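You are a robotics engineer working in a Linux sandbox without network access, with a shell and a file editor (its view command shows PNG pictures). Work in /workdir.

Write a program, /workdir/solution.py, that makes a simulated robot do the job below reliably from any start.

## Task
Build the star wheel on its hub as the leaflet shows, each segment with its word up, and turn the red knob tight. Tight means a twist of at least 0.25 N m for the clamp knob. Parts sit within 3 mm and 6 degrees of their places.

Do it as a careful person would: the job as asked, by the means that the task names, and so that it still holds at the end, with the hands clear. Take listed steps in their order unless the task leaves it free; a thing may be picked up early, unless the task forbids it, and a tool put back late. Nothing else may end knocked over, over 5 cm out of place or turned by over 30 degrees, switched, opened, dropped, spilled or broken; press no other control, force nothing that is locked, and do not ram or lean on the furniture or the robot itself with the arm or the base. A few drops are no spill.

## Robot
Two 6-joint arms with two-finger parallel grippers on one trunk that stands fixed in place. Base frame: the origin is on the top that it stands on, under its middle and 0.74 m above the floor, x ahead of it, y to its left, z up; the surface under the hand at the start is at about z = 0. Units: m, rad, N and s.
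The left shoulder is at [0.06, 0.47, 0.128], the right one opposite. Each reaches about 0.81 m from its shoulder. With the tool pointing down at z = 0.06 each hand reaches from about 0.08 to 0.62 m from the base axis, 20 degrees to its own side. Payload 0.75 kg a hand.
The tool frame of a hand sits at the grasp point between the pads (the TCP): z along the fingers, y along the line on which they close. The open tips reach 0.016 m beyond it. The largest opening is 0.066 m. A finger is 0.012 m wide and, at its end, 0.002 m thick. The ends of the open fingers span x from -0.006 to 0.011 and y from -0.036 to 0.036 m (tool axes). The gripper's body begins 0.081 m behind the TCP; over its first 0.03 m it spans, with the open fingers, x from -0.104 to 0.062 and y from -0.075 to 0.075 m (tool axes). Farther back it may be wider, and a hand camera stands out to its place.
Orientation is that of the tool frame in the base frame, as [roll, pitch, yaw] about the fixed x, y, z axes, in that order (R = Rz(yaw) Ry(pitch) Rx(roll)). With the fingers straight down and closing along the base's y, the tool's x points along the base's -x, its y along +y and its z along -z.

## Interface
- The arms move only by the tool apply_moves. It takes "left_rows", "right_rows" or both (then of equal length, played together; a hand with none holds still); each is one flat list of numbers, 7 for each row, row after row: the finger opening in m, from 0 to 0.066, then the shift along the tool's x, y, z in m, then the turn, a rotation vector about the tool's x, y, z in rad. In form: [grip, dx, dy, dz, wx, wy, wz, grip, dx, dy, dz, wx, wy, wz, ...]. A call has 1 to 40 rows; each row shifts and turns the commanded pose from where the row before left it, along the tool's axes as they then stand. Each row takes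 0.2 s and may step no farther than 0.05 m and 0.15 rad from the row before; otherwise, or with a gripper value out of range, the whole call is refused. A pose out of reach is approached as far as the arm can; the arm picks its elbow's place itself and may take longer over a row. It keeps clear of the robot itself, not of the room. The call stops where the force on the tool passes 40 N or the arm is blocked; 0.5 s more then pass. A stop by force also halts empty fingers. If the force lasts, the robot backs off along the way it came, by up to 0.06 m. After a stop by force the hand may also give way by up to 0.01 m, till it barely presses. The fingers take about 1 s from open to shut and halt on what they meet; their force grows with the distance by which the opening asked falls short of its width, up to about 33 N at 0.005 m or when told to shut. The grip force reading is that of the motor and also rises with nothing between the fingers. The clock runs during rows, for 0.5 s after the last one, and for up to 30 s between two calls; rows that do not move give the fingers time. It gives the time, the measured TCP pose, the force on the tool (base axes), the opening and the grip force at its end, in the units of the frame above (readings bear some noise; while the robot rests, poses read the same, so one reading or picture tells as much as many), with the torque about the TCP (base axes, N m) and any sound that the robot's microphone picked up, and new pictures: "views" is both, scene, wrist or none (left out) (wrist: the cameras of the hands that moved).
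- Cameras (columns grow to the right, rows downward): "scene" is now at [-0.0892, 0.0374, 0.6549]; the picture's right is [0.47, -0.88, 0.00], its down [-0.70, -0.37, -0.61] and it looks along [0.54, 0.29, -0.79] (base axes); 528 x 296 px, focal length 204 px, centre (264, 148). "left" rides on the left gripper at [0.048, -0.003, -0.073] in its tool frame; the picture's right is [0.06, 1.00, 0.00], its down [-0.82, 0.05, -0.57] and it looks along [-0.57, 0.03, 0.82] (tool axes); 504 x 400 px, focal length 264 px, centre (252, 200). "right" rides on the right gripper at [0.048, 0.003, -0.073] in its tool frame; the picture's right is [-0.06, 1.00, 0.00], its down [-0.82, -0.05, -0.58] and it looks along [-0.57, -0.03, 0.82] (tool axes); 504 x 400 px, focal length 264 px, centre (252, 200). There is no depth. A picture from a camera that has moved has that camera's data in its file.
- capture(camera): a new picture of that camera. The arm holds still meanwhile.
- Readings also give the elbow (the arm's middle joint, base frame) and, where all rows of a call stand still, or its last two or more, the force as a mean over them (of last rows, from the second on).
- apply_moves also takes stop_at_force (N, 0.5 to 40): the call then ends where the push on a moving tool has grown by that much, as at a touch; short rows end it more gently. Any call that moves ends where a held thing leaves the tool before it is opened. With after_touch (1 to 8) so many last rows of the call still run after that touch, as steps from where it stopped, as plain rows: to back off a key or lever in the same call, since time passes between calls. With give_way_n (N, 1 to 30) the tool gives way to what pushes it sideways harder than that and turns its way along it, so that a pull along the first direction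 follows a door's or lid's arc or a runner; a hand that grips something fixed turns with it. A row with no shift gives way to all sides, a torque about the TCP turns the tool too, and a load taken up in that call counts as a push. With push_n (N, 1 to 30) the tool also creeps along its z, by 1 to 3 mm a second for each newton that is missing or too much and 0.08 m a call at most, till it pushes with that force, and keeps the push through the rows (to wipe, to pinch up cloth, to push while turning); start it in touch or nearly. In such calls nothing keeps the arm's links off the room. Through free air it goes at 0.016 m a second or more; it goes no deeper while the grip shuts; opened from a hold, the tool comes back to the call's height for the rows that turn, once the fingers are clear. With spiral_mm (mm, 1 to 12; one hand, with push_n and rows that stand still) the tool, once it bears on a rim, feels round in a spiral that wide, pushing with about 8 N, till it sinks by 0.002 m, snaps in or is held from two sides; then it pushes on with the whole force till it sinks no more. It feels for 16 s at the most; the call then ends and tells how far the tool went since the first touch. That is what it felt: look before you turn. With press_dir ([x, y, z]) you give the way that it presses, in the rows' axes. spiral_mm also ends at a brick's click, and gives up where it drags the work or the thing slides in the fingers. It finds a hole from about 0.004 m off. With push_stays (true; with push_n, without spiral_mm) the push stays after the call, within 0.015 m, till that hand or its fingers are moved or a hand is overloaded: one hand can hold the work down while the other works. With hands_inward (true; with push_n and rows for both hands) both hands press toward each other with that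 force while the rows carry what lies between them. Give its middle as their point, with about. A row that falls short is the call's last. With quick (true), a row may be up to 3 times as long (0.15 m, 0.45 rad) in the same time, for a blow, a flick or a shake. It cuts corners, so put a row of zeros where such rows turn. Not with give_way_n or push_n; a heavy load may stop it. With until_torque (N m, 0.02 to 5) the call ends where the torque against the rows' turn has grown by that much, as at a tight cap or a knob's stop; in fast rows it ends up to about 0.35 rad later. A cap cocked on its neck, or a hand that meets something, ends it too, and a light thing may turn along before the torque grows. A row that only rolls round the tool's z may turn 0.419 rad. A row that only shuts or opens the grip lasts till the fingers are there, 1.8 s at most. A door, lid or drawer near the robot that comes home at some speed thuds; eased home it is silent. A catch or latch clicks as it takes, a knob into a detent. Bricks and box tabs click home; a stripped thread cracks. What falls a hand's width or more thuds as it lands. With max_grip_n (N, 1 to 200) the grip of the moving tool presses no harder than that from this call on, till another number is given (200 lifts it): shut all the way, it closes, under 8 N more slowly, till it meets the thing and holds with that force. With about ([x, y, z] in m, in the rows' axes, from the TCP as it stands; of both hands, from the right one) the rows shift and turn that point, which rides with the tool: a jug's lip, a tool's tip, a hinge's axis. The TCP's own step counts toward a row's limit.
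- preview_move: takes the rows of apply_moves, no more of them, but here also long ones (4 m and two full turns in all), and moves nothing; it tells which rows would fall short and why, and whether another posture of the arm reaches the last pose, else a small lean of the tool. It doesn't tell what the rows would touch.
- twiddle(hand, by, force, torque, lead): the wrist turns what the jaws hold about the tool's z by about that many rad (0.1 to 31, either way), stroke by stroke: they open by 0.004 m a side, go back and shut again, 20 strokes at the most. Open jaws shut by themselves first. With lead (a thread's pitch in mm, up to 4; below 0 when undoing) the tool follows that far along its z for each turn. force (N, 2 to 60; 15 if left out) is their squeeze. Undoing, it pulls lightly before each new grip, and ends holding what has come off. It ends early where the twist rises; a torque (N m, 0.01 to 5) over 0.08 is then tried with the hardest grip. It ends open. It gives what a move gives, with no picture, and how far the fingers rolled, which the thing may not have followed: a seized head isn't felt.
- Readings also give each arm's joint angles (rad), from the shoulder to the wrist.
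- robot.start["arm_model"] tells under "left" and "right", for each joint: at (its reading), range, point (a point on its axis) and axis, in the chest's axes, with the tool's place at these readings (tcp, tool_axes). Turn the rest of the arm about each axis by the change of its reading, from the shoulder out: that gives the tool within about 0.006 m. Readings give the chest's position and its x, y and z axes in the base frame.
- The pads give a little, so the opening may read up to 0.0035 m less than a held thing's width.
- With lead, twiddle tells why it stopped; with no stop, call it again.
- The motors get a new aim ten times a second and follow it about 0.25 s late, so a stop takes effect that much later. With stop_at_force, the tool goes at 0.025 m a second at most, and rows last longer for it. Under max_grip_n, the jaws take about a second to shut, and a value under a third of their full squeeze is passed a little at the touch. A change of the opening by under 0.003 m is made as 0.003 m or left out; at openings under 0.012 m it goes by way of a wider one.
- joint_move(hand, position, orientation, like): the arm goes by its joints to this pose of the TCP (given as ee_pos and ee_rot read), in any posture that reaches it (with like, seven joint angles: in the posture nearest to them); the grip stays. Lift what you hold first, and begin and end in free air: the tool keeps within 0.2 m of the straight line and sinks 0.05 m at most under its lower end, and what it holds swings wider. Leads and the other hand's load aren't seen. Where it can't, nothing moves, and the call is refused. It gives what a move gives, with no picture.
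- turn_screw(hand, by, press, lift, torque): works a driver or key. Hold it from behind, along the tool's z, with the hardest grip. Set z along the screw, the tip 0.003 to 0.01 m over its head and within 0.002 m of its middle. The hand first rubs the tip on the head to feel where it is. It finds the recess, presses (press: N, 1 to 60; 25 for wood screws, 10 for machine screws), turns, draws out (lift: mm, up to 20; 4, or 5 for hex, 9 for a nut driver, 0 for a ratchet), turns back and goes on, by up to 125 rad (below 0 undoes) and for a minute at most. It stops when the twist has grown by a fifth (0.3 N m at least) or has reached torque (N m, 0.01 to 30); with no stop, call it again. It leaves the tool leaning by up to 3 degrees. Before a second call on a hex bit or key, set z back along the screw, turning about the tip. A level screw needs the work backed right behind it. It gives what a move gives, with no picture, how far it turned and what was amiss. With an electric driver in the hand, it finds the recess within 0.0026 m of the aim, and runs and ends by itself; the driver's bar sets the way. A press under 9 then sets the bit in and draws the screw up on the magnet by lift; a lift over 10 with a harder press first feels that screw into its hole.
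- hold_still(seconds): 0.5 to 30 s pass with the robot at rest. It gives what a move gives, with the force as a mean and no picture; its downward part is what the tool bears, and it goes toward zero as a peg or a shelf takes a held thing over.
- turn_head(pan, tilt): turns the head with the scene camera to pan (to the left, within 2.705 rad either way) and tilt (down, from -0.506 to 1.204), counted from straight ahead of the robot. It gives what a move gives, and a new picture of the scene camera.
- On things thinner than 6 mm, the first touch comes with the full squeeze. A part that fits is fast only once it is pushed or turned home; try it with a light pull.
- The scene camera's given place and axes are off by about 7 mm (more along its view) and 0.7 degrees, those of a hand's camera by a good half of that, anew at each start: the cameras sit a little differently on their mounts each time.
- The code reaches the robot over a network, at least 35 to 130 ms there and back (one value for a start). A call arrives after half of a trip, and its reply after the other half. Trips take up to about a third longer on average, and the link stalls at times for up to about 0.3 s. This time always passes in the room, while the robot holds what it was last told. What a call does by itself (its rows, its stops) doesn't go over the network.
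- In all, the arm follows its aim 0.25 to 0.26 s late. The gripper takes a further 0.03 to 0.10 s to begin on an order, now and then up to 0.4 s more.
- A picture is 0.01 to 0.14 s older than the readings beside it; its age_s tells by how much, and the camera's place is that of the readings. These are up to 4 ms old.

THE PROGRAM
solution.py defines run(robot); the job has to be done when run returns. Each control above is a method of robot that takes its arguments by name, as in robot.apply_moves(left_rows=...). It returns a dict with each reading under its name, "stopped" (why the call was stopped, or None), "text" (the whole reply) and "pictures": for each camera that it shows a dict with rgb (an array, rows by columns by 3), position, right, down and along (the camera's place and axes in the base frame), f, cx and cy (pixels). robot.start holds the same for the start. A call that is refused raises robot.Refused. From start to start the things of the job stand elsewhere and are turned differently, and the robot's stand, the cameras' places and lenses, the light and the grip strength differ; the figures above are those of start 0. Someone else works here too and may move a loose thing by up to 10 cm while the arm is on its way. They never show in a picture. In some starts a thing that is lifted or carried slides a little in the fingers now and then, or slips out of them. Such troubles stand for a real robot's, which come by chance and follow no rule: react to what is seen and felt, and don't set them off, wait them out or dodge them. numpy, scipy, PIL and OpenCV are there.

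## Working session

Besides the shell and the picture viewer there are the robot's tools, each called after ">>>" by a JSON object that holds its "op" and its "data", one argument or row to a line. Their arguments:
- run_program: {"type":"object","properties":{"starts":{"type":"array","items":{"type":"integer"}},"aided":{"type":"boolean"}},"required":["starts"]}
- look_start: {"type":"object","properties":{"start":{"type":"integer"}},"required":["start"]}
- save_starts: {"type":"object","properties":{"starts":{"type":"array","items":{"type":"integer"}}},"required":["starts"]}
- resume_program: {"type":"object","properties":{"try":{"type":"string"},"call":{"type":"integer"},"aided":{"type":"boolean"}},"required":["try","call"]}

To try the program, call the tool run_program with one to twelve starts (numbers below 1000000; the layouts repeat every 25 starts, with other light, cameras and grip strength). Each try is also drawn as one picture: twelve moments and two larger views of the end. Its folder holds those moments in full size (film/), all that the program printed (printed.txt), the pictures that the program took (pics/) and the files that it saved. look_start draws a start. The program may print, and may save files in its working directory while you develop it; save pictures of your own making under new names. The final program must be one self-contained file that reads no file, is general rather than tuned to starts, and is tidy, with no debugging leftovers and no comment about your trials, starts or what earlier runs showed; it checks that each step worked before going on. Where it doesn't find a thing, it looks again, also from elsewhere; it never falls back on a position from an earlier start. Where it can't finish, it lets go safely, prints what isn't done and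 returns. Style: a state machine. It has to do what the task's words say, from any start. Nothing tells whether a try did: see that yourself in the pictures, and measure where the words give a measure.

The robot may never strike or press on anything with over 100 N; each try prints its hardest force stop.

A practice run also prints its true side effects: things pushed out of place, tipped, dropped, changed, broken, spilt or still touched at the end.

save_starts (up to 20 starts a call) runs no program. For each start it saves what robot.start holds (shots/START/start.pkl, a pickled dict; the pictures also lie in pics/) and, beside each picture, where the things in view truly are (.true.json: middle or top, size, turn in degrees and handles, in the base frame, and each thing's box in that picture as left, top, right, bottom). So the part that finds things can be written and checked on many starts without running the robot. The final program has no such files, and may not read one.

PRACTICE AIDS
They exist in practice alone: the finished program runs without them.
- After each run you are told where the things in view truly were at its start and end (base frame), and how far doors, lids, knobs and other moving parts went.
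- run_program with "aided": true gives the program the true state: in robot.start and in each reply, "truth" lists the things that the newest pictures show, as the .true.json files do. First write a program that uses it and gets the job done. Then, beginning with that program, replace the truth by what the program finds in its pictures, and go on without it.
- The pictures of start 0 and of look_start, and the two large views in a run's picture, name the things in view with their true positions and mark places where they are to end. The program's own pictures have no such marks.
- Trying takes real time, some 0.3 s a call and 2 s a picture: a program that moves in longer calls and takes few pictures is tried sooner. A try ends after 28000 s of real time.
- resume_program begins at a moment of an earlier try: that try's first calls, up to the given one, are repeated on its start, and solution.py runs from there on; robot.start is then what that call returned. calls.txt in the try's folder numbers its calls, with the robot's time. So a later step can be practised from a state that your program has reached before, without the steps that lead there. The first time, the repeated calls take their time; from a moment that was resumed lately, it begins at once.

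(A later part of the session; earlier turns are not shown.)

```bash
cd /workdir && cat src/10_math.py src/20_shapes.py src/30_vision.py
```

```text
"""Builds the star wheel on its hub with the left arm and turns the clamp knob tight.

The scene camera finds the things roughly.  The hand camera measures them by their edges, and the same
measurements calibrate the arm.  Job, at the end of the file, is the state machine.
"""
import collections
import enum
import functools
import itertools

import cv2
import numpy as np
from scipy.spatial.transform import Rotation

PI = np.pi
UP = np.array([0.0, 0.0, 1.0])
DOWN = np.diag([-1.0, 1.0, -1.0])
IDENTITY = np.eye(4)


# ---------------------------------------------------------------- poses

def rot_x(a):
    c, s = np.cos(a), np.sin(a)
    return np.array([[1.0, 0, 0], [0, c, -s], [0, s, c]])


def rot_y(a):
    c, s = np.cos(a), np.sin(a)
    return np.array([[c, 0, s], [0, 1.0, 0], [-s, 0, c]])


def rot_z(a):
    c, s = np.cos(a), np.sin(a)
    return np.array([[c, -s, 0], [s, c, 0], [0, 0, 1.0]])


def rot_matrix(vector):
    return cv2.Rodrigues(np.array(vector, float))[0]


def rot_vector(R):
    return Rotation.from_matrix(R).as_rotvec()


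def pose(R=np.eye(3), p=(0, 0, 0)):
    T = np.eye(4)
    T[:3, :3], T[:3, 3] = R, p
    return T


def flat(x, y, yaw, z=0.0):
    return pose(rot_z(yaw), (x, y, z))


def inverse(T):
    return pose(T[:3, :3].T, -T[:3, :3].T @ T[:3, 3])


def moved(T, dx=0.0, dy=0.0, dz=0.0):
    return pose(T[:3, :3], T[:3, 3] + (dx, dy, dz))


def apply(T, points):
    return points @ T[:3, :3].T + T[:3, 3]


def from_step(step):
    return pose(rot_matrix(step[3:]), step[:3])


def to_step(T):
    return np.r_[T[:3, 3], rot_vector(T[:3, :3])]


def adjoint(T):
    """Carries a small step (shift, turn) from the frame T into the frame that T is given in."""
    x, y, z = T[:3, 3]
    A = np.zeros((6, 6))
    A[:3, :3] = A[3:, 3:] = T[:3, :3]
    A[:3, 3:] = np.array([[0, -z, y], [z, 0, -x], [-y, x, 0]]) @ T[:3, :3]
    return A


def spread(shift, turn):
    """The covariance of a small step."""
    return np.diag(np.square(np.r_[np.broadcast_to(shift, 3), np.broadcast_to(turn, 3)]))


def heading(v):
    return np.arctan2(v[1], v[0])


def polar(r, a):
    return np.stack([r * np.cos(a), r * np.sin(a)], -1)


def length(v):
    return np.sqrt(np.sum(np.square(v), -1))


def at_height(xy, z):
    return np.column_stack([xy, np.broadcast_to(z, len(xy))])


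# ---------------------------------------------------------------- the left arm's kinematics

SHOULDER = np.array([0.06, 0.47, 0.128])
UPPER_ARM = np.array([0.05955, 0.0, 0.3])
FOREARM, HAND = 0.3, 0.2
JOINT_LOW = np.array([-2.9, -1.72, 0.48, -2.9, 0.15, -2.9])
JOINT_HIGH = np.array([2.9, 1.13, 3.0, 2.9, 2.11, 2.9])


def chain(q):
    """The tool's pose, and each joint's place and axis."""
    waist = rot_z(-q[0])
    fore = waist @ rot_y(q[1] + q[2])
    rolled = fore @ rot_z(-q[3])
    R = rolled @ rot_y(q[4]) @ rot_z(-q[5])
    elbow = SHOULDER + waist @ rot_y(q[1]) @ UPPER_ARM
    wrist = elbow + FOREARM * fore[:, 2]
    places = np.array([SHOULDER, SHOULDER, elbow, wrist, wrist, wrist])
    axes = np.array([-UP, waist[:, 1], waist[:, 1], -fore[:, 2], rolled[:, 1], -R[:, 2]])
    return pose(R, wrist + HAND * R[:, 2]), places, axes


def forward(q):
    return chain(q)[0]


def arm_corner(q):
    """The bend of the upper arm."""
    return SHOULDER + rot_z(-q[0]) @ rot_y(q[1]) @ (UPPER_ARM * UP)


def solve_joints(T):
    """Joint angles for a tool pose, elbow up; None if it is too far away."""
    w = T[:3, 3] - HAND * T[:3, 2] - SHOULDER
    upper, crank = length(UPPER_ARM), np.arctan2(UPPER_ARM[0], UPPER_ARM[2])
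    c = (w @ w - upper ** 2 - FOREARM ** 2) / (2 * upper * FOREARM)
    if abs(c) > 1:
        return None
    bend = np.arccos(c)
    lean = np.arctan2(length(w[:2]), w[2]) - np.arctan2(FOREARM * np.sin(bend), upper + FOREARM * c)
    M = (rot_z(heading(w)) @ rot_y(lean + bend)).T @ T[:3, :3]
    return np.array([-heading(w), lean - crank, bend + crank, -np.arctan2(M[1, 2], M[0, 2]),
                     np.arccos(np.clip(M[2, 2], -1, 1)), -np.arctan2(M[2, 1], -M[2, 0])])


def jacobian(q, point):
    """How a point that rides with the tool shifts, and how the tool turns, with each joint."""
    _, places, axes = chain(q)
    return np.vstack([np.cross(axes, point - places).T, axes.T])


# ---------------------------------------------------------------- shapes of the things
# A thing's frame has z up from its underside; a wheel part has its origin on the wheel's axis, x outward.

FOCAL = 264.0
SKIN = 0.0003


def slab_span(points, rays, z0, z1):
    """The stretch (0 to 1) of each ray that runs between two heights."""
    rise = np.where(np.abs(rays[:, 2]) < 1e-9, 1e-9, rays[:, 2])
    a, b = (z0 + SKIN - points[:, 2]) / rise, (z1 - SKIN - points[:, 2]) / rise
    return np.clip(np.minimum(a, b), 0, 1), np.clip(np.maximum(a, b), 0, 1)


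def rim_edges(xy, normal, z0, z1, eye, both=True, sharp=True):
    """Points and directions on the two rims of an upright wall, where they show as separate edges."""
    near, far = (z1, z0) if eye[2] > (z0 + z1) / 2 else (z0, z1)
    tangent = at_height(normal[:, ::-1] * (-1, 1), 0.0)
    wall = np.sum((eye[:2] - xy) * normal, 1) * (z1 - z0) * FOCAL / length(eye - at_height(xy, near)) ** 2
    first, second = (wall < 0.3) | (wall > 2.7) & sharp, (wall > 2.7) & both
    return [(at_height(xy[first], near), tangent[first]), (at_height(xy[second], far), tangent[second])]


def slab_distance(sideways, z, z0, z1):
    upward = np.maximum(z0 - z, z - z1)
    return np.hypot(np.maximum(sideways, 0), np.maximum(upward, 0)) + np.minimum(np.maximum(sideways, upward), 0)


class Prism:
    """An outline (anticlockwise) drawn up from z0 to z1, with round holes."""
    CELL, HALF = 0.0004, 320

    def __init__(self, outline, z0, z1, holes=(), sharp=True):
        self.outline, self.z0, self.z1, self.sharp = outline, z0, z1, sharp
        side = np.roll(outline, -1, 0) - outline
        self.middles, self.normals = outline + side / 2, side[:, ::-1] * (1, -1) / length(side)[:, None]
        ring = polar(1.0, np.arange(10) * PI / 5)
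        self.hole_rims = np.reshape([np.array(hole) + HOLE_RADIUS * ring for hole in holes], (-1, 2))
        self.hole_ways = at_height(np.tile(ring[:, ::-1] * (1, -1), (len(holes), 1)), 0.0)
        mask = np.zeros((2 * self.HALF, 2 * self.HALF), np.uint8)
        cv2.fillPoly(mask, [np.round((outline / self.CELL + self.HALF) * 16).astype(np.int32)], 1, shift=4)
        outside, inside = (cv2.distanceTransform(m, cv2.DIST_L2, 5) for m in (1 - mask, mask))
        self.field = (outside - inside) * self.CELL

    def sideways(self, xy):
        cell = np.clip(np.round(xy / self.CELL) + self.HALF, 0, 2 * self.HALF - 1).astype(int)
        return self.field[cell[..., 1], cell[..., 0]]

    def distance(self, points):
        return slab_distance(self.sideways(points[..., :2]), points[..., 2], self.z0, self.z1)

    def edges(self, eye):
        facing = np.sum((eye[:2] - self.middles) * self.normals, 1) > 0
        corners = self.outline[facing != np.roll(facing, 1)]
        heights = np.linspace(self.z0, self.z1, 3 + int((self.z1 - self.z0) / 0.005))[1:-1]
        found = rim_edges(self.middles, self.normals, self.z0, self.z1, eye, sharp=self.sharp)
        found += [(at_height(corners, z), np.tile(UP, (len(corners), 1))) for z in heights]
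        if not self.z0 < eye[2] < self.z1:
            found.append((at_height(self.hole_rims, self.z1 if eye[2] > self.z0 else self.z0), self.hole_ways))
        return found

    def hides(self, points, eye):
        rays = eye - points
        t0, t1 = slab_span(points, rays, self.z0, self.z1)
        t = t0[:, None] + (t1 - t0)[:, None] * np.linspace(0, 1, 12)
        return (t1 > t0) & (self.sideways(points[:, None, :2] + t[..., None] * rays[:, None, :2]).min(1) < -0.0007)


class Rods:
    """Equal upright cylinders, with so many edge points on each flank and on each rim."""

    def __init__(self, radius, z0, z1, flank, rim, centres=((0.0, 0.0),), both_rims=True):
        self.radius, self.z0, self.z1, self.centres = radius, z0, z1, np.array(centres)
        self.heights, self.both_rims = np.linspace(z0, z1, 2 * flank + 1)[1::2], both_rims
        self.ring = polar(1.0, np.linspace(0, 2 * PI, rim, endpoint=False))

    def distance(self, points):
        sideways = length(points[..., None, :2] - self.centres).min(-1) - self.radius
        return slab_distance(sideways, points[..., 2], self.z0, self.z1)

    def edges(self, eye):
        normals = np.tile(self.ring, (len(self.centres), 1))
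        rims = np.repeat(self.centres, len(self.ring), 0) + self.radius * normals
        found = rim_edges(rims, normals, self.z0, self.z1, eye, self.both_rims)
        away = eye[:2] - self.centres
        seen = length(away) > max(1.2 * self.radius, 0.12 * abs(eye[2] - self.z1))
        for sign in (1, -1):
            angles = heading(away[seen].T) + sign * np.arccos(self.radius / length(away[seen]))
            xy = np.repeat(self.centres[seen] + polar(self.radius, angles), len(self.heights), 0)
            found.append((at_height(xy, np.tile(self.heights, seen.sum())), np.tile(UP, (len(xy), 1))))
        return found

    def hides(self, points, eye):
        rays = eye - points
        t0, t1 = slab_span(points, rays, self.z0, self.z1)
        start, run = points[None, :, :2] - self.centres[:, None], rays[:, :2]
        t = np.clip(-np.sum(start * run, -1) / (np.sum(run * run, 1) + 1e-12), t0, t1)
        return (t1 > t0) & (length(start + t[..., None] * run).min(0) < self.radius - SKIN)


def line(a, b, n):
    return np.linspace(a, b, n, endpoint=False)


def arc(radius, a0, a1, n, centre=(0.0, 0.0)):
    return polar(radius, line(a0, a1, n)) + centre


def sector(rim, tip, n, corner, notch):
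    """Closes half of a rim by its radial side and the notch round the post, and mirrors it."""
    half = np.vstack([rim, line(tip, corner, n), line(corner, notch, 3), line(notch, (notch[0], 0), 2)])
    return np.vstack([half, [(notch[0], 0)], (half * (1, -1))[:0:-1]])


def segment_outline(pocket_radius):
    pocket, span = polar(POCKET_CIRCLE, PI / 6), 1.0355
    mouth = np.arccos((WHEEL_RADIUS ** 2 + POCKET_CIRCLE ** 2 - pocket_radius ** 2) / (2 * WHEEL_RADIUS * POCKET_CIRCLE))
    first, last = (heading(polar(WHEEL_RADIUS, PI / 6 + a) - pocket) for a in (-mouth, mouth))
    rim = np.vstack([arc(WHEEL_RADIUS, 0, PI / 6 - mouth, 9), arc(pocket_radius, first, last - 2 * PI, 16, pocket),
                     arc(WHEEL_RADIUS, PI / 6 + mouth, span, 8)])
    return sector(rim, polar(WHEEL_RADIUS, span), 20, (0.0082, 0.0123), (0.014, 0.005))


def knob_outline():
    a = np.arange(48) * PI / 24
    return polar(0.0197 - 0.00144 * np.cos(6 * a), a)


SEGMENTS = ("green", "white")
WHEEL_RADIUS, POCKET_CIRCLE, WORD_RADIUS, HOLE_RADIUS = 0.0741, 0.0702, 0.062, 0.00325
HOLES = ((0.032, 0.01425), (0.032, -0.01425))
PINS = [(rot_z(k * 2 * PI / 3) @ (*hole, 0))[:2] for k in range(3) for hole in HOLES]
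PIN_TOP, THREAD_TOP, KNOB_START = 0.0815, 0.092, 0.0855
SEAT = {"green": 0.022, "spacer": 0.036, "white": 0.064, "knob": 0.076}
ENTRY = {"green": PIN_TOP, "spacer": PIN_TOP, "white": PIN_TOP, "knob": THREAD_TOP}
SOLIDS = {
    "green": [Prism(segment_outline(0.01915), 0, 0.014, HOLES)],
    "white": [Prism(segment_outline(0.0115), 0, 0.012, HOLES)],
    "spacer": [Prism(sector(arc(0.0458, 0, 0.727, 14), polar(0.0458, 0.727), 11, (0.0152, 0.0134), (0.0196, 0.0047)),
                     0, 0.028, HOLES)],
    "hub": [Rods(0.0488, 0, 0.022, 0, 72, both_rims=False), Rods(0.008, 0.022, 0.0725, 10, 12),
            Rods(0.0049, 0.0725, 0.0915, 5, 12), Rods(0.0029, 0.022, 0.078, 10, 0, PINS),
            Rods(0.0017, 0.078, PIN_TOP, 0, 6, PINS, both_rims=False)],
    "knob": [Rods(0.0289, 0, 0.0048, 0, 48), Rods(0.0095, 0.0048, 0.022, 3, 0),
             Prism(knob_outline(), 0.022, 0.035, sharp=False)],
}
MIDDLE = {"green": (0.041, 0, 0.007), "white": (0.041, 0, 0.006), "spacer": (0.031, 0, 0.014),
          "hub": (0, 0, 0.03), "knob": (0, 0, 0.017)}
EXTENT = {"green": 0.072, "white": 0.072, "spacer": 0.037, "hub": 0.065, "knob": 0.034}
PERIOD = {"green": 2 * PI, "white": 2 * PI, "spacer": 2 * PI, "hub": 2 * PI / 3, "knob": PI / 3}


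def middle(kind, T):
    return apply(T, np.array(MIDDLE[kind]))


def upright_at(kind, xy, yaw):
    """A thing's pose on the table with its middle over a point."""
    return flat(*xy, yaw) @ flat(-MIDDLE[kind][0], 0, 0)


def upright_under(kind, T):
    return upright_at(kind, middle(kind, T)[:2], heading(T[:, 1]) - PI / 2)


def flipped(kind, T):
    """The other pose in which a segment or spacer fills the same space."""
    return T @ pose(rot_x(PI), (0, 0, SOLIDS[kind][0].z1))


def loose_spread(kind, shift, turn):
    """The covariance of a pose that may be shifted, and turned about the thing's middle."""
    about = adjoint(pose(p=MIDDLE[kind]))
    return about @ spread(shift, turn) @ about.T


LEAFLET_WIDTH, LEAFLET_HEIGHT, LEAFLET_RUN = 0.42, 0.265, 0.134

# ---------------------------------------------------------------- edges in pictures

class View:
    """One picture.  Bodies are given to it as (kind, pose in the camera's frame)."""

    def __init__(self, picture):
        self.rgb = picture["rgb"].astype(np.float32)
        self.f, self.centre = picture["f"], np.array([picture["cx"], picture["cy"]]) - 0.5
        axes = np.column_stack([picture["right"], picture["down"], picture["along"]])
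        self.camera = pose(Rotation.from_matrix(axes).as_matrix(), picture["position"])
        self.free = np.zeros(self.rgb.shape[:2], np.uint8)
        self.free[3:-3, 3:-3] = 1
        self.joints = self.field = None

    def project(self, points):
        return points[..., :2] / np.maximum(points[..., 2:], 0.01) * self.f + self.centre

    def lookup(self, image, uv):
        cell = np.clip(np.round(uv), 0, np.array(image.shape[1::-1]) - 1).astype(int)
        return image[cell[..., 1], cell[..., 0]]

    def cover(self, points, border):
        """Marks the hull of some world points, and so many pixels round it, as hidden."""
        seen = apply(inverse(self.camera), points)
        if np.any(seen[:, 2] > 0.05):
            hull = [cv2.convexHull(np.round(self.project(seen[seen[:, 2] > 0.05])).astype(np.int32))]
            cv2.fillPoly(self.free, hull, 0)
            cv2.polylines(self.free, hull, True, 0, 2 * border + 1)

    def normals(self, T, points, ways):
        """Where edge points lie in the picture, their normals there, and how long a millimetre of edge looks."""
        uv = self.project(apply(T, points))
        run = self.project(apply(T, points + 0.001 * ways)) - uv
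        size = length(run) + 1e-9
        return uv, run[:, ::-1] * (1, -1) / size[:, None], size

    def visible_edges(self, members, T, others=(), framed=True):
        """Edge points and directions, in the frame T, of bodies that are fixed in that frame."""
        points, ways = [], []
        for kind, place in members:
            eye = inverse(T @ place)[:3, 3]
            for solid in SOLIDS[kind]:
                for p, w in solid.edges(eye):
                    points.append(apply(place, p))
                    ways.append(w @ place[:3, :3].T)
        points, ways = np.vstack(points), np.vstack(ways)
        uv, _, size = self.normals(T, points, ways)
        keep = (size > 0.04 * np.median(size)) & ((self.lookup(self.free, uv) > 0) | (not framed))
        keep[keep] = self.in_sight(apply(T, points[keep]), [(kind, T @ place) for kind, place in members] + list(others))
        return points[keep], ways[keep]

    @staticmethod
    def in_sight(points, bodies):
        """Which points, in the camera's frame, none of the bodies hides."""
        shown = np.ones(len(points), bool)
        for kind, place in bodies:
            if np.any(length(np.cross(points[shown], middle(kind, place))) < EXTENT[kind] * length(points[shown])):
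                local, eye = apply(inverse(place), points[shown]), inverse(place)[:3, 3]
                shown[shown] = ~np.any([solid.hides(local, eye) for solid in SOLIDS[kind]], 0)
        return shown

    def edge_candidates(self, uv, normal, reach):
        """The offsets and strengths of the three strongest edges along each normal."""
        offsets = np.arange(-reach - 1.5, reach + 1.6, 0.5)
        profile = 0
        for k in (-1, 0, 1):
            grid = (uv + k * normal[:, ::-1] * (-1, 1))[:, None] + offsets[:, None] * normal[:, None]
            profile += cv2.remap(self.rgb, grid.astype(np.float32), None, cv2.INTER_LINEAR,
                                 borderMode=cv2.BORDER_REPLICATE) / 3
        step = length(profile[:, 4:] + profile[:, 3:-1] - profile[:, 1:-3] - profile[:, :-4]) / 2
        a, b, c = step[:, :-2], step[:, 1:-1], step[:, 2:]
        strength = np.where((b >= a) & (b > c) & (b > 10), b, 0)
        peaks = offsets[3:-3] + 0.25 * (a - c) / np.minimum(a - 2 * b + c, -1e-6)
        best = np.argsort(-strength, 1)[:, :3]
        return np.take_along_axis(peaks, best, 1), np.take_along_axis(strength, best, 1)

    def sensitivity(self, T, points, normal):
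        """How far each edge moves along its normal with a small step of the frame T."""
        seen = apply(T, points)
        slope = np.column_stack([normal, -np.sum(normal * seen[:, :2], 1) / seen[:, 2]]) * self.f / seen[:, 2:]
        slope = slope @ T[:3, :3]
        return np.hstack([slope, np.cross(points, slope)])

    def fit(self, members, guess, spread, others=(), reach=10):
        """Fits bodies to the edges, given a guess of their frame and its covariance."""
        T, prior = guess, np.linalg.inv(spread)
        for reach in [r for r in (16, 10, 7, 4, 3, 3) if r <= reach]:
            points, ways = self.visible_edges(members, T, others)
            if len(points) < 20:
                return Fit(guess, np.zeros((6, 6)), np.zeros(len(points), bool))
            uv, normal, _ = self.normals(T, points, ways)
            offsets, strengths = self.edge_candidates(uv, normal, reach)
            trust, rows = strengths / (strengths + 25), np.arange(len(points))
            for width in np.array([0.45, 0.35, 0.27]) * reach:
                misses = offsets - np.sum((self.project(apply(T, points)) - uv) * normal, 1)[:, None]
                pick = np.argmax(trust / (1 + (misses / (2 * width)) ** 2), 1)
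                miss = misses[rows, pick]
                weight = trust[rows, pick] / (1 + (miss / width) ** 2) ** 2 / (0.5 + width) ** 2
                J = self.sensitivity(T, points, normal)
                information = J.T @ (J * weight[:, None])
                pull = J.T @ (weight * miss)
                step = np.linalg.solve(information + prior, pull - prior @ to_step(inverse(guess) @ T))
                T = T @ from_step(step)
        near = np.maximum(1.0, 0.0006 * self.f / apply(T, points)[:, 2:])
        hits = np.any((np.abs(misses) < near) & (strengths > 0), 1)
        unbiased = np.linalg.solve(information + 0.01 * prior, pull) - step
        return Fit(T, information, hits, unbiased)

    def edge_field(self):
        """Each pixel's edge direction (doubled angle) and distinctness, as a complex number."""
        if self.field is None:
            smooth = cv2.GaussianBlur(self.rgb, (0, 0), 1.0)
            gradient = sum((cv2.Sobel(c, -1, 1, 0) + 1j * cv2.Sobel(c, -1, 0, 1)) ** 2 for c in cv2.split(smooth))
            gradient *= self.free / (np.abs(gradient) + 45.0 ** 2)
            self.field = cv2.GaussianBlur(gradient.real, (0, 0), 1.3) + 1j * cv2.GaussianBlur(gradient.imag, (0, 0), 1.3)
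        return self.field

    def sweep(self, members, guesses, radius, step):
        """The best match among world poses, each also shifted over the table by up to radius."""
        grid = np.arange(-round(radius / step), round(radius / step) + 1) * step
        shifts = at_height(np.array(list(itertools.product(grid, grid))), 0.0)
        shifts = shifts[length(shifts) <= radius + step / 2]
        seen_shifts, to_camera = (shifts @ self.camera[:3, :3]).astype(np.float32), inverse(self.camera)
        best = (-1.0, guesses[0])
        for guess in guesses:
            T = to_camera @ guess
            points, ways = self.visible_edges(members, T, framed=False)
            normal = self.normals(T, points, ways)[1]
            uv = self.project(apply(T, points).astype(np.float32) + seen_shifts[:, None])
            scores = (self.lookup(self.edge_field(), uv) @ (normal @ (1, -1j)) ** 2).real / max(len(points), 1)
            if scores.max() > best[0]:
                best = (scores.max(), moved(guess, *shifts[scores.argmax()]))
        return best


class Fit:
    """A fitted pose, what the picture tells about it, and how many of the edge points were met."""

    def __init__(self, T, information, met, unbiased=np.zeros(6)):
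        self.T, self.information, self.measured = T, information, T @ from_step(unbiased)
        self.hits, self.count, self.share = int(met.sum()), len(met), met.sum() / max(len(met), 1)

    def verdict(self, hits, share=0.68):
        """Whether the bodies are there; None if too few of their edges show to tell."""
        if self.share >= share:
            return self.hits >= hits or None
        return None if self.count < 25 or (self.share > 0.45 and self.count < 70) else False
```

```bash
cd /workdir && cat src/35_spots.py src/37_askew.py src/40_world.py src/45_room.py
```

```text
# ---------------------------------------------------------------- things by their colour

def colour_masks(rgb, mat_colour):
    """Where a picture has the colour of each kind of thing, judged against the mat's."""
    red, green, blue = cv2.split(np.log((rgb + 8) / (mat_colour + 8)))
    light, greenness, redness = (red + green + blue) / 3, green - (red + blue) / 2, red - green
    pale = (greenness < -0.055) & (light > -0.6) & (redness < 0.5)
    return {"mat": (np.abs(greenness) < 0.055) & (light > -0.6), "green": greenness > 0.17, "knob": redness > 0.55,
            "spacer": (light < -0.5) & (greenness < 0.1) & (redness < 0.5),
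            "pale": pale, "white": pale & (light > 0.15), "hub": pale & (light < 0.1),
            "dark": ((greenness < -0.055) & (light < 0) | (greenness < 0.1) & (light < -1.1)) & (redness < 0.5)}


class Plan:
    """A picture laid flat on the table, sorted by colour."""
    CELL = 0.003
    BLOB = {"green": (0.027, 0.075), "white": (0.028, 0.075), "spacer": (0.018, 0.045), "knob": (0.016, 0.04),
            "hub": (0.045, 0.08)}

    def __init__(self, view, z):
        self.xy = np.stack(np.meshgrid(np.arange(-0.06, 0.8, self.CELL), np.arange(-0.25, 0.75, self.CELL),
                                       indexing="ij"), -1)
        uv = view.project(apply(inverse(view.camera), np.dstack([self.xy, np.full(self.xy.shape[:2], z)])))
        self.valid = view.lookup(view.free, uv) > 0
        rgb = cv2.remap(view.rgb, uv.astype(np.float32), None, cv2.INTER_LINEAR)
        centre = self.valid & (np.abs(self.xy - (0.3, 0.2)).max(-1) < 0.25) & (length(self.xy - SHOULDER[:2]) > 0.17)
        self.mat_colour = np.median(rgb[centre if centre.any() else ~self.valid], 0)
        self.masks = {name: mask & self.valid for name, mask in colour_masks(rgb, self.mat_colour).items()}
        self.mat = self.masks["mat"]

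    def spots(self, kind, colours, allowed):
        """The middles of patches that have a kind's size and the colours of some kinds, with a score each."""
        mask = (np.any([self.masks[colour] for colour in colours], 0) & allowed(self.xy)).astype(np.float32)
        inner, outer = np.array(self.BLOB[kind]) / self.CELL
        r = length(np.indices((2 * int(outer) + 9,) * 2).T - int(outer) - 4)
        kernel = (r < inner) / np.sum(r < inner) - 1.5 * ((r > outer) & (r < outer + 4)) / np.sum((r > outer) & (r < outer + 4))
        score = cv2.GaussianBlur(cv2.filter2D(mask, -1, kernel), (0, 0), inner / 4)
        found = []
        while score.max() > 0.25:
            peak = self.xy.reshape(-1, 2)[score.argmax()]
            found.append((float(score.max()), peak))
            score[length(self.xy - peak) < 2.2 * inner * self.CELL] = 0
        return found

    def odd_patches(self, allowed):
        """The middles of all patches that aren't the mat, with a low score each."""
        _, _, stats, middles = cv2.connectedComponentsWithStats(self.opened(self.valid & ~self.mat & allowed(self.xy), 3))
        return [(0.3 + 20 * min(area, 0.002), self.xy[round(row), round(column)])
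                for (column, row), area in zip(middles[1:], stats[1:, cv2.CC_STAT_AREA] * self.CELL ** 2) if area > 0.0003]

    def wall(self):
        """The foot of the wall on the left: a frame with x along it and y into it."""
        rows = [(xy[0, 0], xy[np.flatnonzero(row)[-1], 1]) for xy, row in zip(self.xy, self.opened(self.mat, 5))
                if row.any() and 0.2 < xy[0, 0] < 0.6]
        slope, y = robust_line(np.array(rows) - (0.35, 0))
        return flat(0.35, y + self.CELL / 2, np.arctan(slope))

    def leaflet(self, wall):
        """The middle of the leaflet's foot: a frame with x away from the robot; None if it isn't seen."""
        ahead = (self.xy[..., 0] > 0.35) & (self.xy[..., 1] < wall[1, 3] - 0.02)
        paper = cv2.morphologyEx((self.masks["white"] & ahead).astype(np.uint8), cv2.MORPH_CLOSE, np.ones((3, 3)))
        count, labels, stats, _ = cv2.connectedComponentsWithStats(self.opened(paper, 5))
        if count < 2 or stats[1:, cv2.CC_STAT_AREA].max() * self.CELL ** 2 < 0.02:
            return None
        paper = labels == 1 + stats[1:, cv2.CC_STAT_AREA].argmax()
        foot = np.array([xy[np.argmax(column)][::-1] for xy, column in zip(self.xy.swapaxes(0, 1), paper.T) if column.any()])
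        slope, x = robust_line(foot)
        ends = foot[np.abs(foot[:, 1] - x - slope * foot[:, 0]) < 0.009, 0]
        y = ends.min() + LEAFLET_WIDTH / 2
        return flat(x + slope * y, y, -np.arctan(slope))

    @staticmethod
    def opened(mask, size):
        return cv2.morphologyEx(mask.astype(np.uint8), cv2.MORPH_OPEN, np.ones((size, size)))


def robust_line(points):
    """Slope and intercept of the gently sloping line that most of the points lie on."""
    best = (0, None)
    for slope in np.linspace(-0.3, 0.3, 61):
        cuts = points[:, 1] - slope * points[:, 0]
        near = np.abs(cuts[:, None] - cuts) < 0.004
        if near.sum(1).max() > best[0]:
            best = (near.sum(1).max(), near[near.sum(1).argmax()])
    return np.polyfit(*points[best[1]].T, 1)


# ---------------------------------------------------------------- parts that lie askew

INK = {"green": 0.3, "white": -0.03}


@functools.lru_cache(None)
def convex_pieces(kind):
    """The corners of convex pieces that together make up a thing."""
    found = []
    for solid in SOLIDS[kind]:
        if isinstance(solid, Rods):
            rings = [centre + polar(solid.radius, line(0, 2 * PI, 12)) for centre in solid.centres]
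        else:
            sides = (-PI / 3, 0, PI / 3) if kind in SEGMENTS else (None,)
            rings = [solid.outline if a is None else solid.outline[np.abs(heading(solid.outline.T) - a) < 0.58] for a in sides]
            rings = [cv2.approxPolyDP(cv2.convexHull(ring.astype(np.float32)), 0.0008, True)[:, 0] for ring in rings]
        found += [np.vstack([at_height(ring, solid.z0), at_height(ring, solid.z1)]) for ring in rings]
    return found


def shows_word(view, kind, T, others):
    """Whether the face of a segment that is turned to the camera bears the word; None if it can't be seen well.
    The poses are in the camera's frame."""
    eye = inverse(T)[:3, 3] - (WORD_RADIUS, 0, 0.007)
    rows = WORD_RADIUS + np.array([-0.008, -0.007, -0.0015, 0, 0.0015, 0.007, 0.008])
    points = apply(T, np.array([[(x, y, SOLIDS[kind][0].z1 * (eye[2] > 0)) for y in np.linspace(-0.009, 0.009, 25)] for x in rows]))
    uv = view.project(points)
    if abs(eye[2]) < 0.5 * length(eye) or not view.lookup(view.free, uv).all() or not view.in_sight(points.reshape(-1, 3), others).all():
        return None
    red = np.log(cv2.remap(view.rgb[..., 0], uv.astype(np.float32), None, cv2.INTER_LINEAR) + 8).mean(1)
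    ink = (red[2:5].mean() - np.array([red[:2].mean(), red[5:].mean()])) / INK[kind]
    print("    word", kind, round(length(eye), 2), ink)
    return True if ink.min() > 1 else False if abs(ink.mean()) < 0.55 and length(eye) < 0.19 else None


class Finder:
    """Finds a part in any pose, in pictures from several sides: by the silhouettes that take in most of its
    colour, and then by the edges."""
    SHRINK, REACH, APART = 3, 0.09, 0.006
    COLOURS = {"green": "green", "knob": "knob", "spacer": "dark", "white": "pale", "hub": "pale"}

    def __init__(self, kind, views, bodies):
        self.kind, self.views, self.bodies = kind, views, bodies
        self.pieces = [piece - MIDDLE[kind] for piece in convex_pieces(kind)]
        self.weights = [self.weigh(view) for view in views]
        self.random = np.random.default_rng(0)

    def silhouette(self, pieces, shape):
        mask = np.zeros(shape, np.uint8)
        for corners in pieces:
            cv2.fillConvexPoly(mask, cv2.convexHull(corners), 1, shift=3)
        return mask

    def cells(self, view, points):
        """Where world points lie in a shrunk picture, in eighths of a pixel."""
        return np.round(((view.project(apply(inverse(view.camera), points)) + 0.5) / self.SHRINK - 0.5) * 8).astype(np.int32)

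    def weigh(self, view):
        """How much each pixel speaks for the part being there."""
        shape = np.array(view.free.shape) // self.SHRINK
        rgb, free = (cv2.resize(image[:shape[0] * self.SHRINK, :shape[1] * self.SHRINK], tuple(shape[::-1]), interpolation=cv2.INTER_AREA)
                     for image in (view.rgb, view.free.astype(np.float32)))
        masks = colour_masks(rgb, Plan(view, 0.0).mat_colour)
        bodies = [(kind, T) for kind, T in self.bodies if (inverse(view.camera) @ T)[2, 3] > 0.1]
        known, alike = (self.silhouette([self.cells(view, apply(T, piece)) for kind, T in bodies if kind in kinds
                                         for piece in convex_pieces(kind)], shape)
                        for kinds in (SOLIDS, (self.kind,) if self.kind in ("green", "knob") else set(SOLIDS) - {"green"}))
        weights = np.where(known, -0.6, -1.0)
        if self.kind == "knob":
            weights[~masks["mat"] & (known == 0)] = 0.3
        colour = masks[self.COLOURS[self.kind]]
        weights[colour] = np.where(cv2.dilate(alike, np.ones((3, 3))), 0.1, 1.0)[colour]
        return (weights * (free > 0.9)).astype(np.float32)

    def scores(self, R, p):
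        total = np.zeros(len(R))
        for view, weights in zip(self.views, self.weights):
            pieces = [self.cells(view, piece @ R.transpose(0, 2, 1) + p[:, None]) for piece in self.pieces]
            total += [np.vdot(self.silhouette(corners, weights.shape), weights) for corners in zip(*pieces)]
        return total

    def centres(self, xy):
        """The points near a spot at which all pictures show most of the colour."""
        steps = np.arange(-self.REACH, self.REACH, 0.008)
        points = np.array(list(itertools.product(xy[0] + steps, xy[1] + steps, np.arange(0.008, 0.125, 0.008))))
        votes = [view.lookup(cv2.GaussianBlur(weights, (0, 0), 3), self.cells(view, points) / 8)
                 for view, weights in zip(self.views, self.weights)]
        votes = np.mean(votes, 0) + np.min(votes, 0)
        return points[np.argsort(-votes)[:60]] if votes.max() > 0 else None

    def above_table(self, R, p):
        lowest = (np.vstack(self.pieces) @ R.transpose(0, 2, 1))[..., 2].min(1) + p[:, 2]
        return p - np.minimum(lowest, 0)[:, None] * UP

    def best_of_each(self, R, p, scores, count):
        """The best poses, leaving out those that fill much the same space as a better one."""
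        corners = np.vstack(self.pieces)
        corners = corners[np.linspace(0, len(corners) - 1, 24).astype(int)]
        chosen, clouds = [], np.empty((0, len(corners), 3))
        for k in np.argsort(-scores):
            cloud = corners @ R[k].T + p[k]
            if np.all(length(clouds[:, :, None] - cloud).min(2).mean(1) > self.APART):
                chosen, clouds = chosen + [k], np.vstack([clouds, cloud[None]])
            if len(chosen) == count:
                break
        return chosen

    def rough_poses(self, centres):
        """Many random poses, the better ones bettered by ever smaller random steps."""
        R = Rotation.from_quat(self.random.normal(size=(3000, 4))).as_matrix()
        p = self.above_table(R, self.random.choice(centres, len(R)))
        scores = self.scores(R, p)
        for count, size in zip(np.geomspace(100, 10, 12).astype(int), np.geomspace(0.3, 0.03, 12)):
            best = self.best_of_each(R, p, scores, count)
            steps = self.random.normal(size=(len(best), 14, 6)) * size * (np.arange(14) > 0)[:, None]
            R = (Rotation.from_rotvec(steps[..., 3:].reshape(-1, 3)).as_matrix() @ np.repeat(R[best], 14, 0))
            p = self.above_table(R, (p[best, None] + 0.02 * steps[..., :3]).reshape(-1, 3))
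            scores = self.scores(R, p)
            best = np.arange(len(best)) * 14 + scores.reshape(-1, 14).argmax(1)
            R, p, scores = R[best], p[best], scores[best]
        return [pose(turn, place) @ pose(p=-np.array(MIDDLE[self.kind])) for turn, place in zip(R, p)]

    def sharpen(self, T):
        """Fits a pose to the edges in each picture in turn.  Returns the share of them that is met, and the pose."""
        for shift, turn, reach in ((0.004, 0.12, 10), (0.002, 0.05, 7), (0.001, 0.02, 4)):
            doubt, fits = loose_spread(self.kind, shift, turn), []
            for view in self.views:
                to_camera = inverse(view.camera)
                others = [(kind, to_camera @ B) for kind, B in self.bodies]
                fits.append(view.fit([(self.kind, IDENTITY)], to_camera @ T, doubt, others, reach))
                T = view.camera @ fits[-1].T
                doubt = np.linalg.inv(np.linalg.inv(doubt) + fits[-1].information) + loose_spread(self.kind, 0.0007, 0.01)
        return sum(fit.hits for fit in fits) / (sum(fit.count for fit in fits) + 10), T

    def locate(self, xy):
        centres = self.centres(xy)
        if centres is None:
            return None
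        share, T = max((self.sharpen(T) for T in self.rough_poses(centres)), key=lambda found: found[0])
        print("    located", self.kind, round(share, 2), middle(self.kind, T), T[2, :3])
        return T if share > 0.7 else None

# ---------------------------------------------------------------- where things are, and how the arm errs

MOUNT = pose(rot_matrix((-0.4898, -0.4607, 1.4589)), (0.0477, -0.0028, -0.0731))
FLAT_STEPS = [0, 1, 5]
PICTURE_NOISE = np.diag(np.square([0.0003] * 3 + [0.002] * 3))


class Survey:
    """Least squares over all sightings, for the places of things on the table and for the arm's errors:
    joint offsets (6), sag of the joints under the hand's weight (6) and the camera's seat (6)."""
    EXPECTED = np.array([0] * 6 + [0, 0.007, 0.007, 0.02, 0.035, 0] + [0] * 6)
    SPREAD = np.array([0.025] * 6 + [1e-5, 0.01, 0.01, 0.03, 0.03, 1e-5] + [0.003] * 3 + [0.007] * 3)
    PLACE_SPREAD = np.array([0.03, 0.03, 0.3])

    def __init__(self):
        self.errors, self.places, self.sightings = self.EXPECTED.copy(), [], []
        self.covariance = np.diag(self.SPREAD ** 2)

    @staticmethod
    def levers(q):
        T = forward(q)
        return -jacobian(q, T[:3, 3] - 0.1 * T[:3, 2])[2]

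    def joint_errors(self, q):
        return self.errors[:6] + self.errors[6:12] * self.levers(q)

    def mount(self):
        return MOUNT @ from_step(self.errors[12:])

    def tool(self, q):
        return forward(q + self.joint_errors(q))

    def joints(self, T):
        """The readings at which the tool truly has the pose T; None if the arm can't take it."""
        q = solve_joints(T)
        if q is not None:
            q = q - self.joint_errors(q)
        return q if q is not None and np.all((q > JOINT_LOW) & (q < JOINT_HIGH)) else None

    def camera(self, q, levers):
        """The camera's pose, and its step in the base frame with each error."""
        T, places, axes = chain(q + self.errors[:6] + self.errors[6:12] * levers)
        T = T @ self.mount()
        turns = np.vstack([np.cross(places, axes).T, axes.T])
        return T, np.hstack([turns, turns * levers, adjoint(T)])

    def add_place(self, T):
        self.places.append(T)
        self.covariance = np.pad(self.covariance, (0, 3))
        self.covariance[-3:, -3:] = np.diag(self.PLACE_SPREAD ** 2)
        return len(self.places) - 1

    def model(self, camera, index):
        """A place in the camera's frame, its derivatives, and the unknowns that these belong to."""
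        T, steps = camera
        J = np.hstack([-adjoint(inverse(self.places[index])) @ steps, np.eye(6)[:, FLAT_STEPS]])
        first = len(self.errors) + 3 * index
        return inverse(T) @ self.places[index], J, np.r_[:len(self.errors), first:first + 3]

    def predict(self, q, index):
        T, J, unknowns = self.model(self.camera(q, self.levers(q)), index)
        return T, J @ self.covariance[np.ix_(unknowns, unknowns)] @ J.T + PICTURE_NOISE

    def add_sighting(self, q, index, fit):
        information = np.linalg.solve(np.eye(6) + fit.information @ PICTURE_NOISE, fit.information)
        self.sightings.append((tuple(q), self.levers(q), index, inverse(fit.measured), information))

    def solve(self, rounds=2):
        n = len(self.errors)
        for _ in range(rounds):
            H = np.diag(np.r_[self.SPREAD, np.tile(self.PLACE_SPREAD, len(self.places))] ** -2.0)
            pull = np.zeros(len(H))
            pull[:n] = (self.EXPECTED - self.errors) / self.SPREAD ** 2
            cameras = {}
            for age, (q, levers, index, measured, information) in enumerate(reversed(self.sightings)):
                if q not in cameras:
                    cameras[q] = self.camera(np.array(q), levers)
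                T, J, unknowns = self.model(cameras[q], index)
                miss = to_step(measured @ T)
                settled = age > 0 or _ > 0
                weighted = J.T @ information / (1 + settled * (miss @ information @ miss) / 20)
                H[np.ix_(unknowns, unknowns)] += weighted @ J
                pull[unknowns] -= weighted @ miss
            self.covariance = np.linalg.inv(H)
            step = self.covariance @ pull
            self.errors += step[:n]
            self.places = [T @ flat(*d) for T, d in zip(self.places, step[n:].reshape(-1, 3))]


# ---------------------------------------------------------------- keeping clear

OPEN, SAFE_HEIGHT = 0.066, 0.125
OTHER_SIDE, OTHER_SIDE_HEIGHT = -0.08, 0.04
PINCH = np.array([0.004, 0.0, 0.016])
HAND_BALLS = np.array(
    [(x, y, -0.095, 0.014) for x in (-0.01, 0.01) for y in np.linspace(-0.061, 0.061, 7)]
    + [(x, y, z, 0.018) for x, z in ((-0.088, -0.118), (-0.066, -0.13)) for y in (-0.017, 0.017)]
    + [(0.052, 0, -0.079, 0.011), (0.03, 0, -0.09, 0.012), (-0.035, 0, -0.125, 0.02), (0, 0, -0.125, 0.032),
       (0, 0, -0.165, 0.036), (0, 0, -0.205, 0.04)])
FINGER_POINTS, FINE_FINGER_POINTS = (
    np.array([(x, y, PINCH[2] - h) for h in heights for x in (-0.0005 - 0.34 * h, 0.004, 0.0086 + 0.27 * h)
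              for y in (0.09 * h, 0.002 + 0.33 * h)])
    for heights in ((0, 0.005, 0.01, 0.018, 0.028, 0.04, 0.055, 0.07), np.arange(0, 0.07, 0.0025)))
ROBOT_FEET = [Rods(0.112, 0, 0.02, 0, 0, [SHOULDER[:2]]), Rods(0.08, 0, 0.08, 0, 0, [SHOULDER[:2]]),
              Rods(0.06, 0, 0.17, 0, 0, [SHOULDER[:2]]), Rods(0.05, 0, 0.02, 0, 0), Rods(0.03, 0, 1.0, 0, 0)]

# The robot's controller keeps these points of the hand so far from the arm's own base.
GUARD_POINTS = np.array([(0, 0.03, -0.055), (0, -0.03, -0.055)])
GUARDS = [(Rods(0, 0, 0.03, 0, 0, [SHOULDER[:2]]), 0.158), (Rods(0, 0, 0.178, 0, 0, [SHOULDER[:2]]), 0.068)]


def finger_points(opening, points=FINGER_POINTS):
    side = points + (0, opening / 2, 0)
    return np.vstack([side, side * (1, -1, 1)])


@functools.lru_cache(None)
def body_points(kind):
    """Points round the outside of a thing."""
    found = []
    for solid in SOLIDS[kind]:
        ring = solid.outline[::4] if isinstance(solid, Prism) else solid.centres[0] + polar(solid.radius, line(0, 2 * PI, 12))
        found += [at_height(ring, solid.z0), at_height(ring, solid.z1)]
    return np.vstack(found)


def heights_of(kind, T):
    return apply(T, body_points(kind))[:, 2]


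class Room:
    """The wall, the leaflet, the robot's own feet and the bodies on the table."""

    def __init__(self):
        self.wall = self.leaflet = None
        self.doubt, self.guard = 0.02, 0.0

    def furniture_distance(self, points):
        distance = -apply(inverse(self.wall), points)[..., 1]
        if self.leaflet is not None:
            x, y, z = np.moveaxis(apply(inverse(self.leaflet), points), -1, 0)
            ahead = (z * LEAFLET_RUN - x * LEAFLET_HEIGHT) / np.hypot(LEAFLET_RUN, LEAFLET_HEIGHT)
            outside = np.stack([ahead, np.abs(y) - LEAFLET_WIDTH / 2, z - LEAFLET_HEIGHT], -1)
            distance = np.minimum(distance, length(np.maximum(outside, 0)) + np.minimum(outside.max(-1), 0))
        return distance - self.doubt

    def distance(self, points, bodies=()):
        found = [self.furniture_distance(points)] + [solid.distance(points) for solid in ROBOT_FEET]
        for kind, T in bodies:
            if length(points - middle(kind, T)).min() < EXTENT[kind] + 0.07:
                local = apply(inverse(T), points)
                found += [solid.distance(local) for solid in SOLIDS[kind]]
        return np.min(found, 0)

    def clearance(self, q, opening, bodies=(), load=None, floor=True):
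        """The least gap between the arm at its true joint angles q and the room.  load: points that ride along.
        The elbow strays much less than the hand, so its gap counts fourfold."""
        T, places, axes = chain(q)
        tips = finger_points(opening) if load is None else np.vstack([finger_points(opening), load])
        points = apply(T, np.vstack([HAND_BALLS[:, :3], tips]))
        radii = np.pad(HAND_BALLS[:, 3], (0, len(tips)))
        gaps = self.distance(points, bodies) - radii
        heights = (points[:, 2] - radii - OTHER_SIDE_HEIGHT * (points[:, 1] < OTHER_SIDE))[:None if floor else len(HAND_BALLS)]
        corner, sideways = arm_corner(q), 0.04 * axes[1]
        elbow = self.furniture_distance(np.array([p + side * sideways for p in (corner, places[2]) for side in (1, -1)])) - 0.022
        forearm = self.furniture_distance(line(places[2], places[3], 5)) - 0.04
        upper_arm = length(points[:len(HAND_BALLS), None] - line(SHOULDER, corner, 8)) - HAND_BALLS[:, 3:] - 0.035
        guarded = min(foot.distance(apply(T, GUARD_POINTS)).min() - radius for foot, radius in GUARDS)
        return min(gaps.min(), heights.min(), 4 * elbow.min(), forearm.min(), upper_arm.min(), guarded - self.guard)


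def hand_pose(point, yaw, pitch=0.0, roll=0.0):
    """The tool's pose with its fingertips at a point: pointing down, then leant about its y and x."""
    R = rot_z(yaw) @ DOWN @ rot_y(pitch) @ rot_x(roll)
    return pose(R, np.array(point) - R @ PINCH)
```

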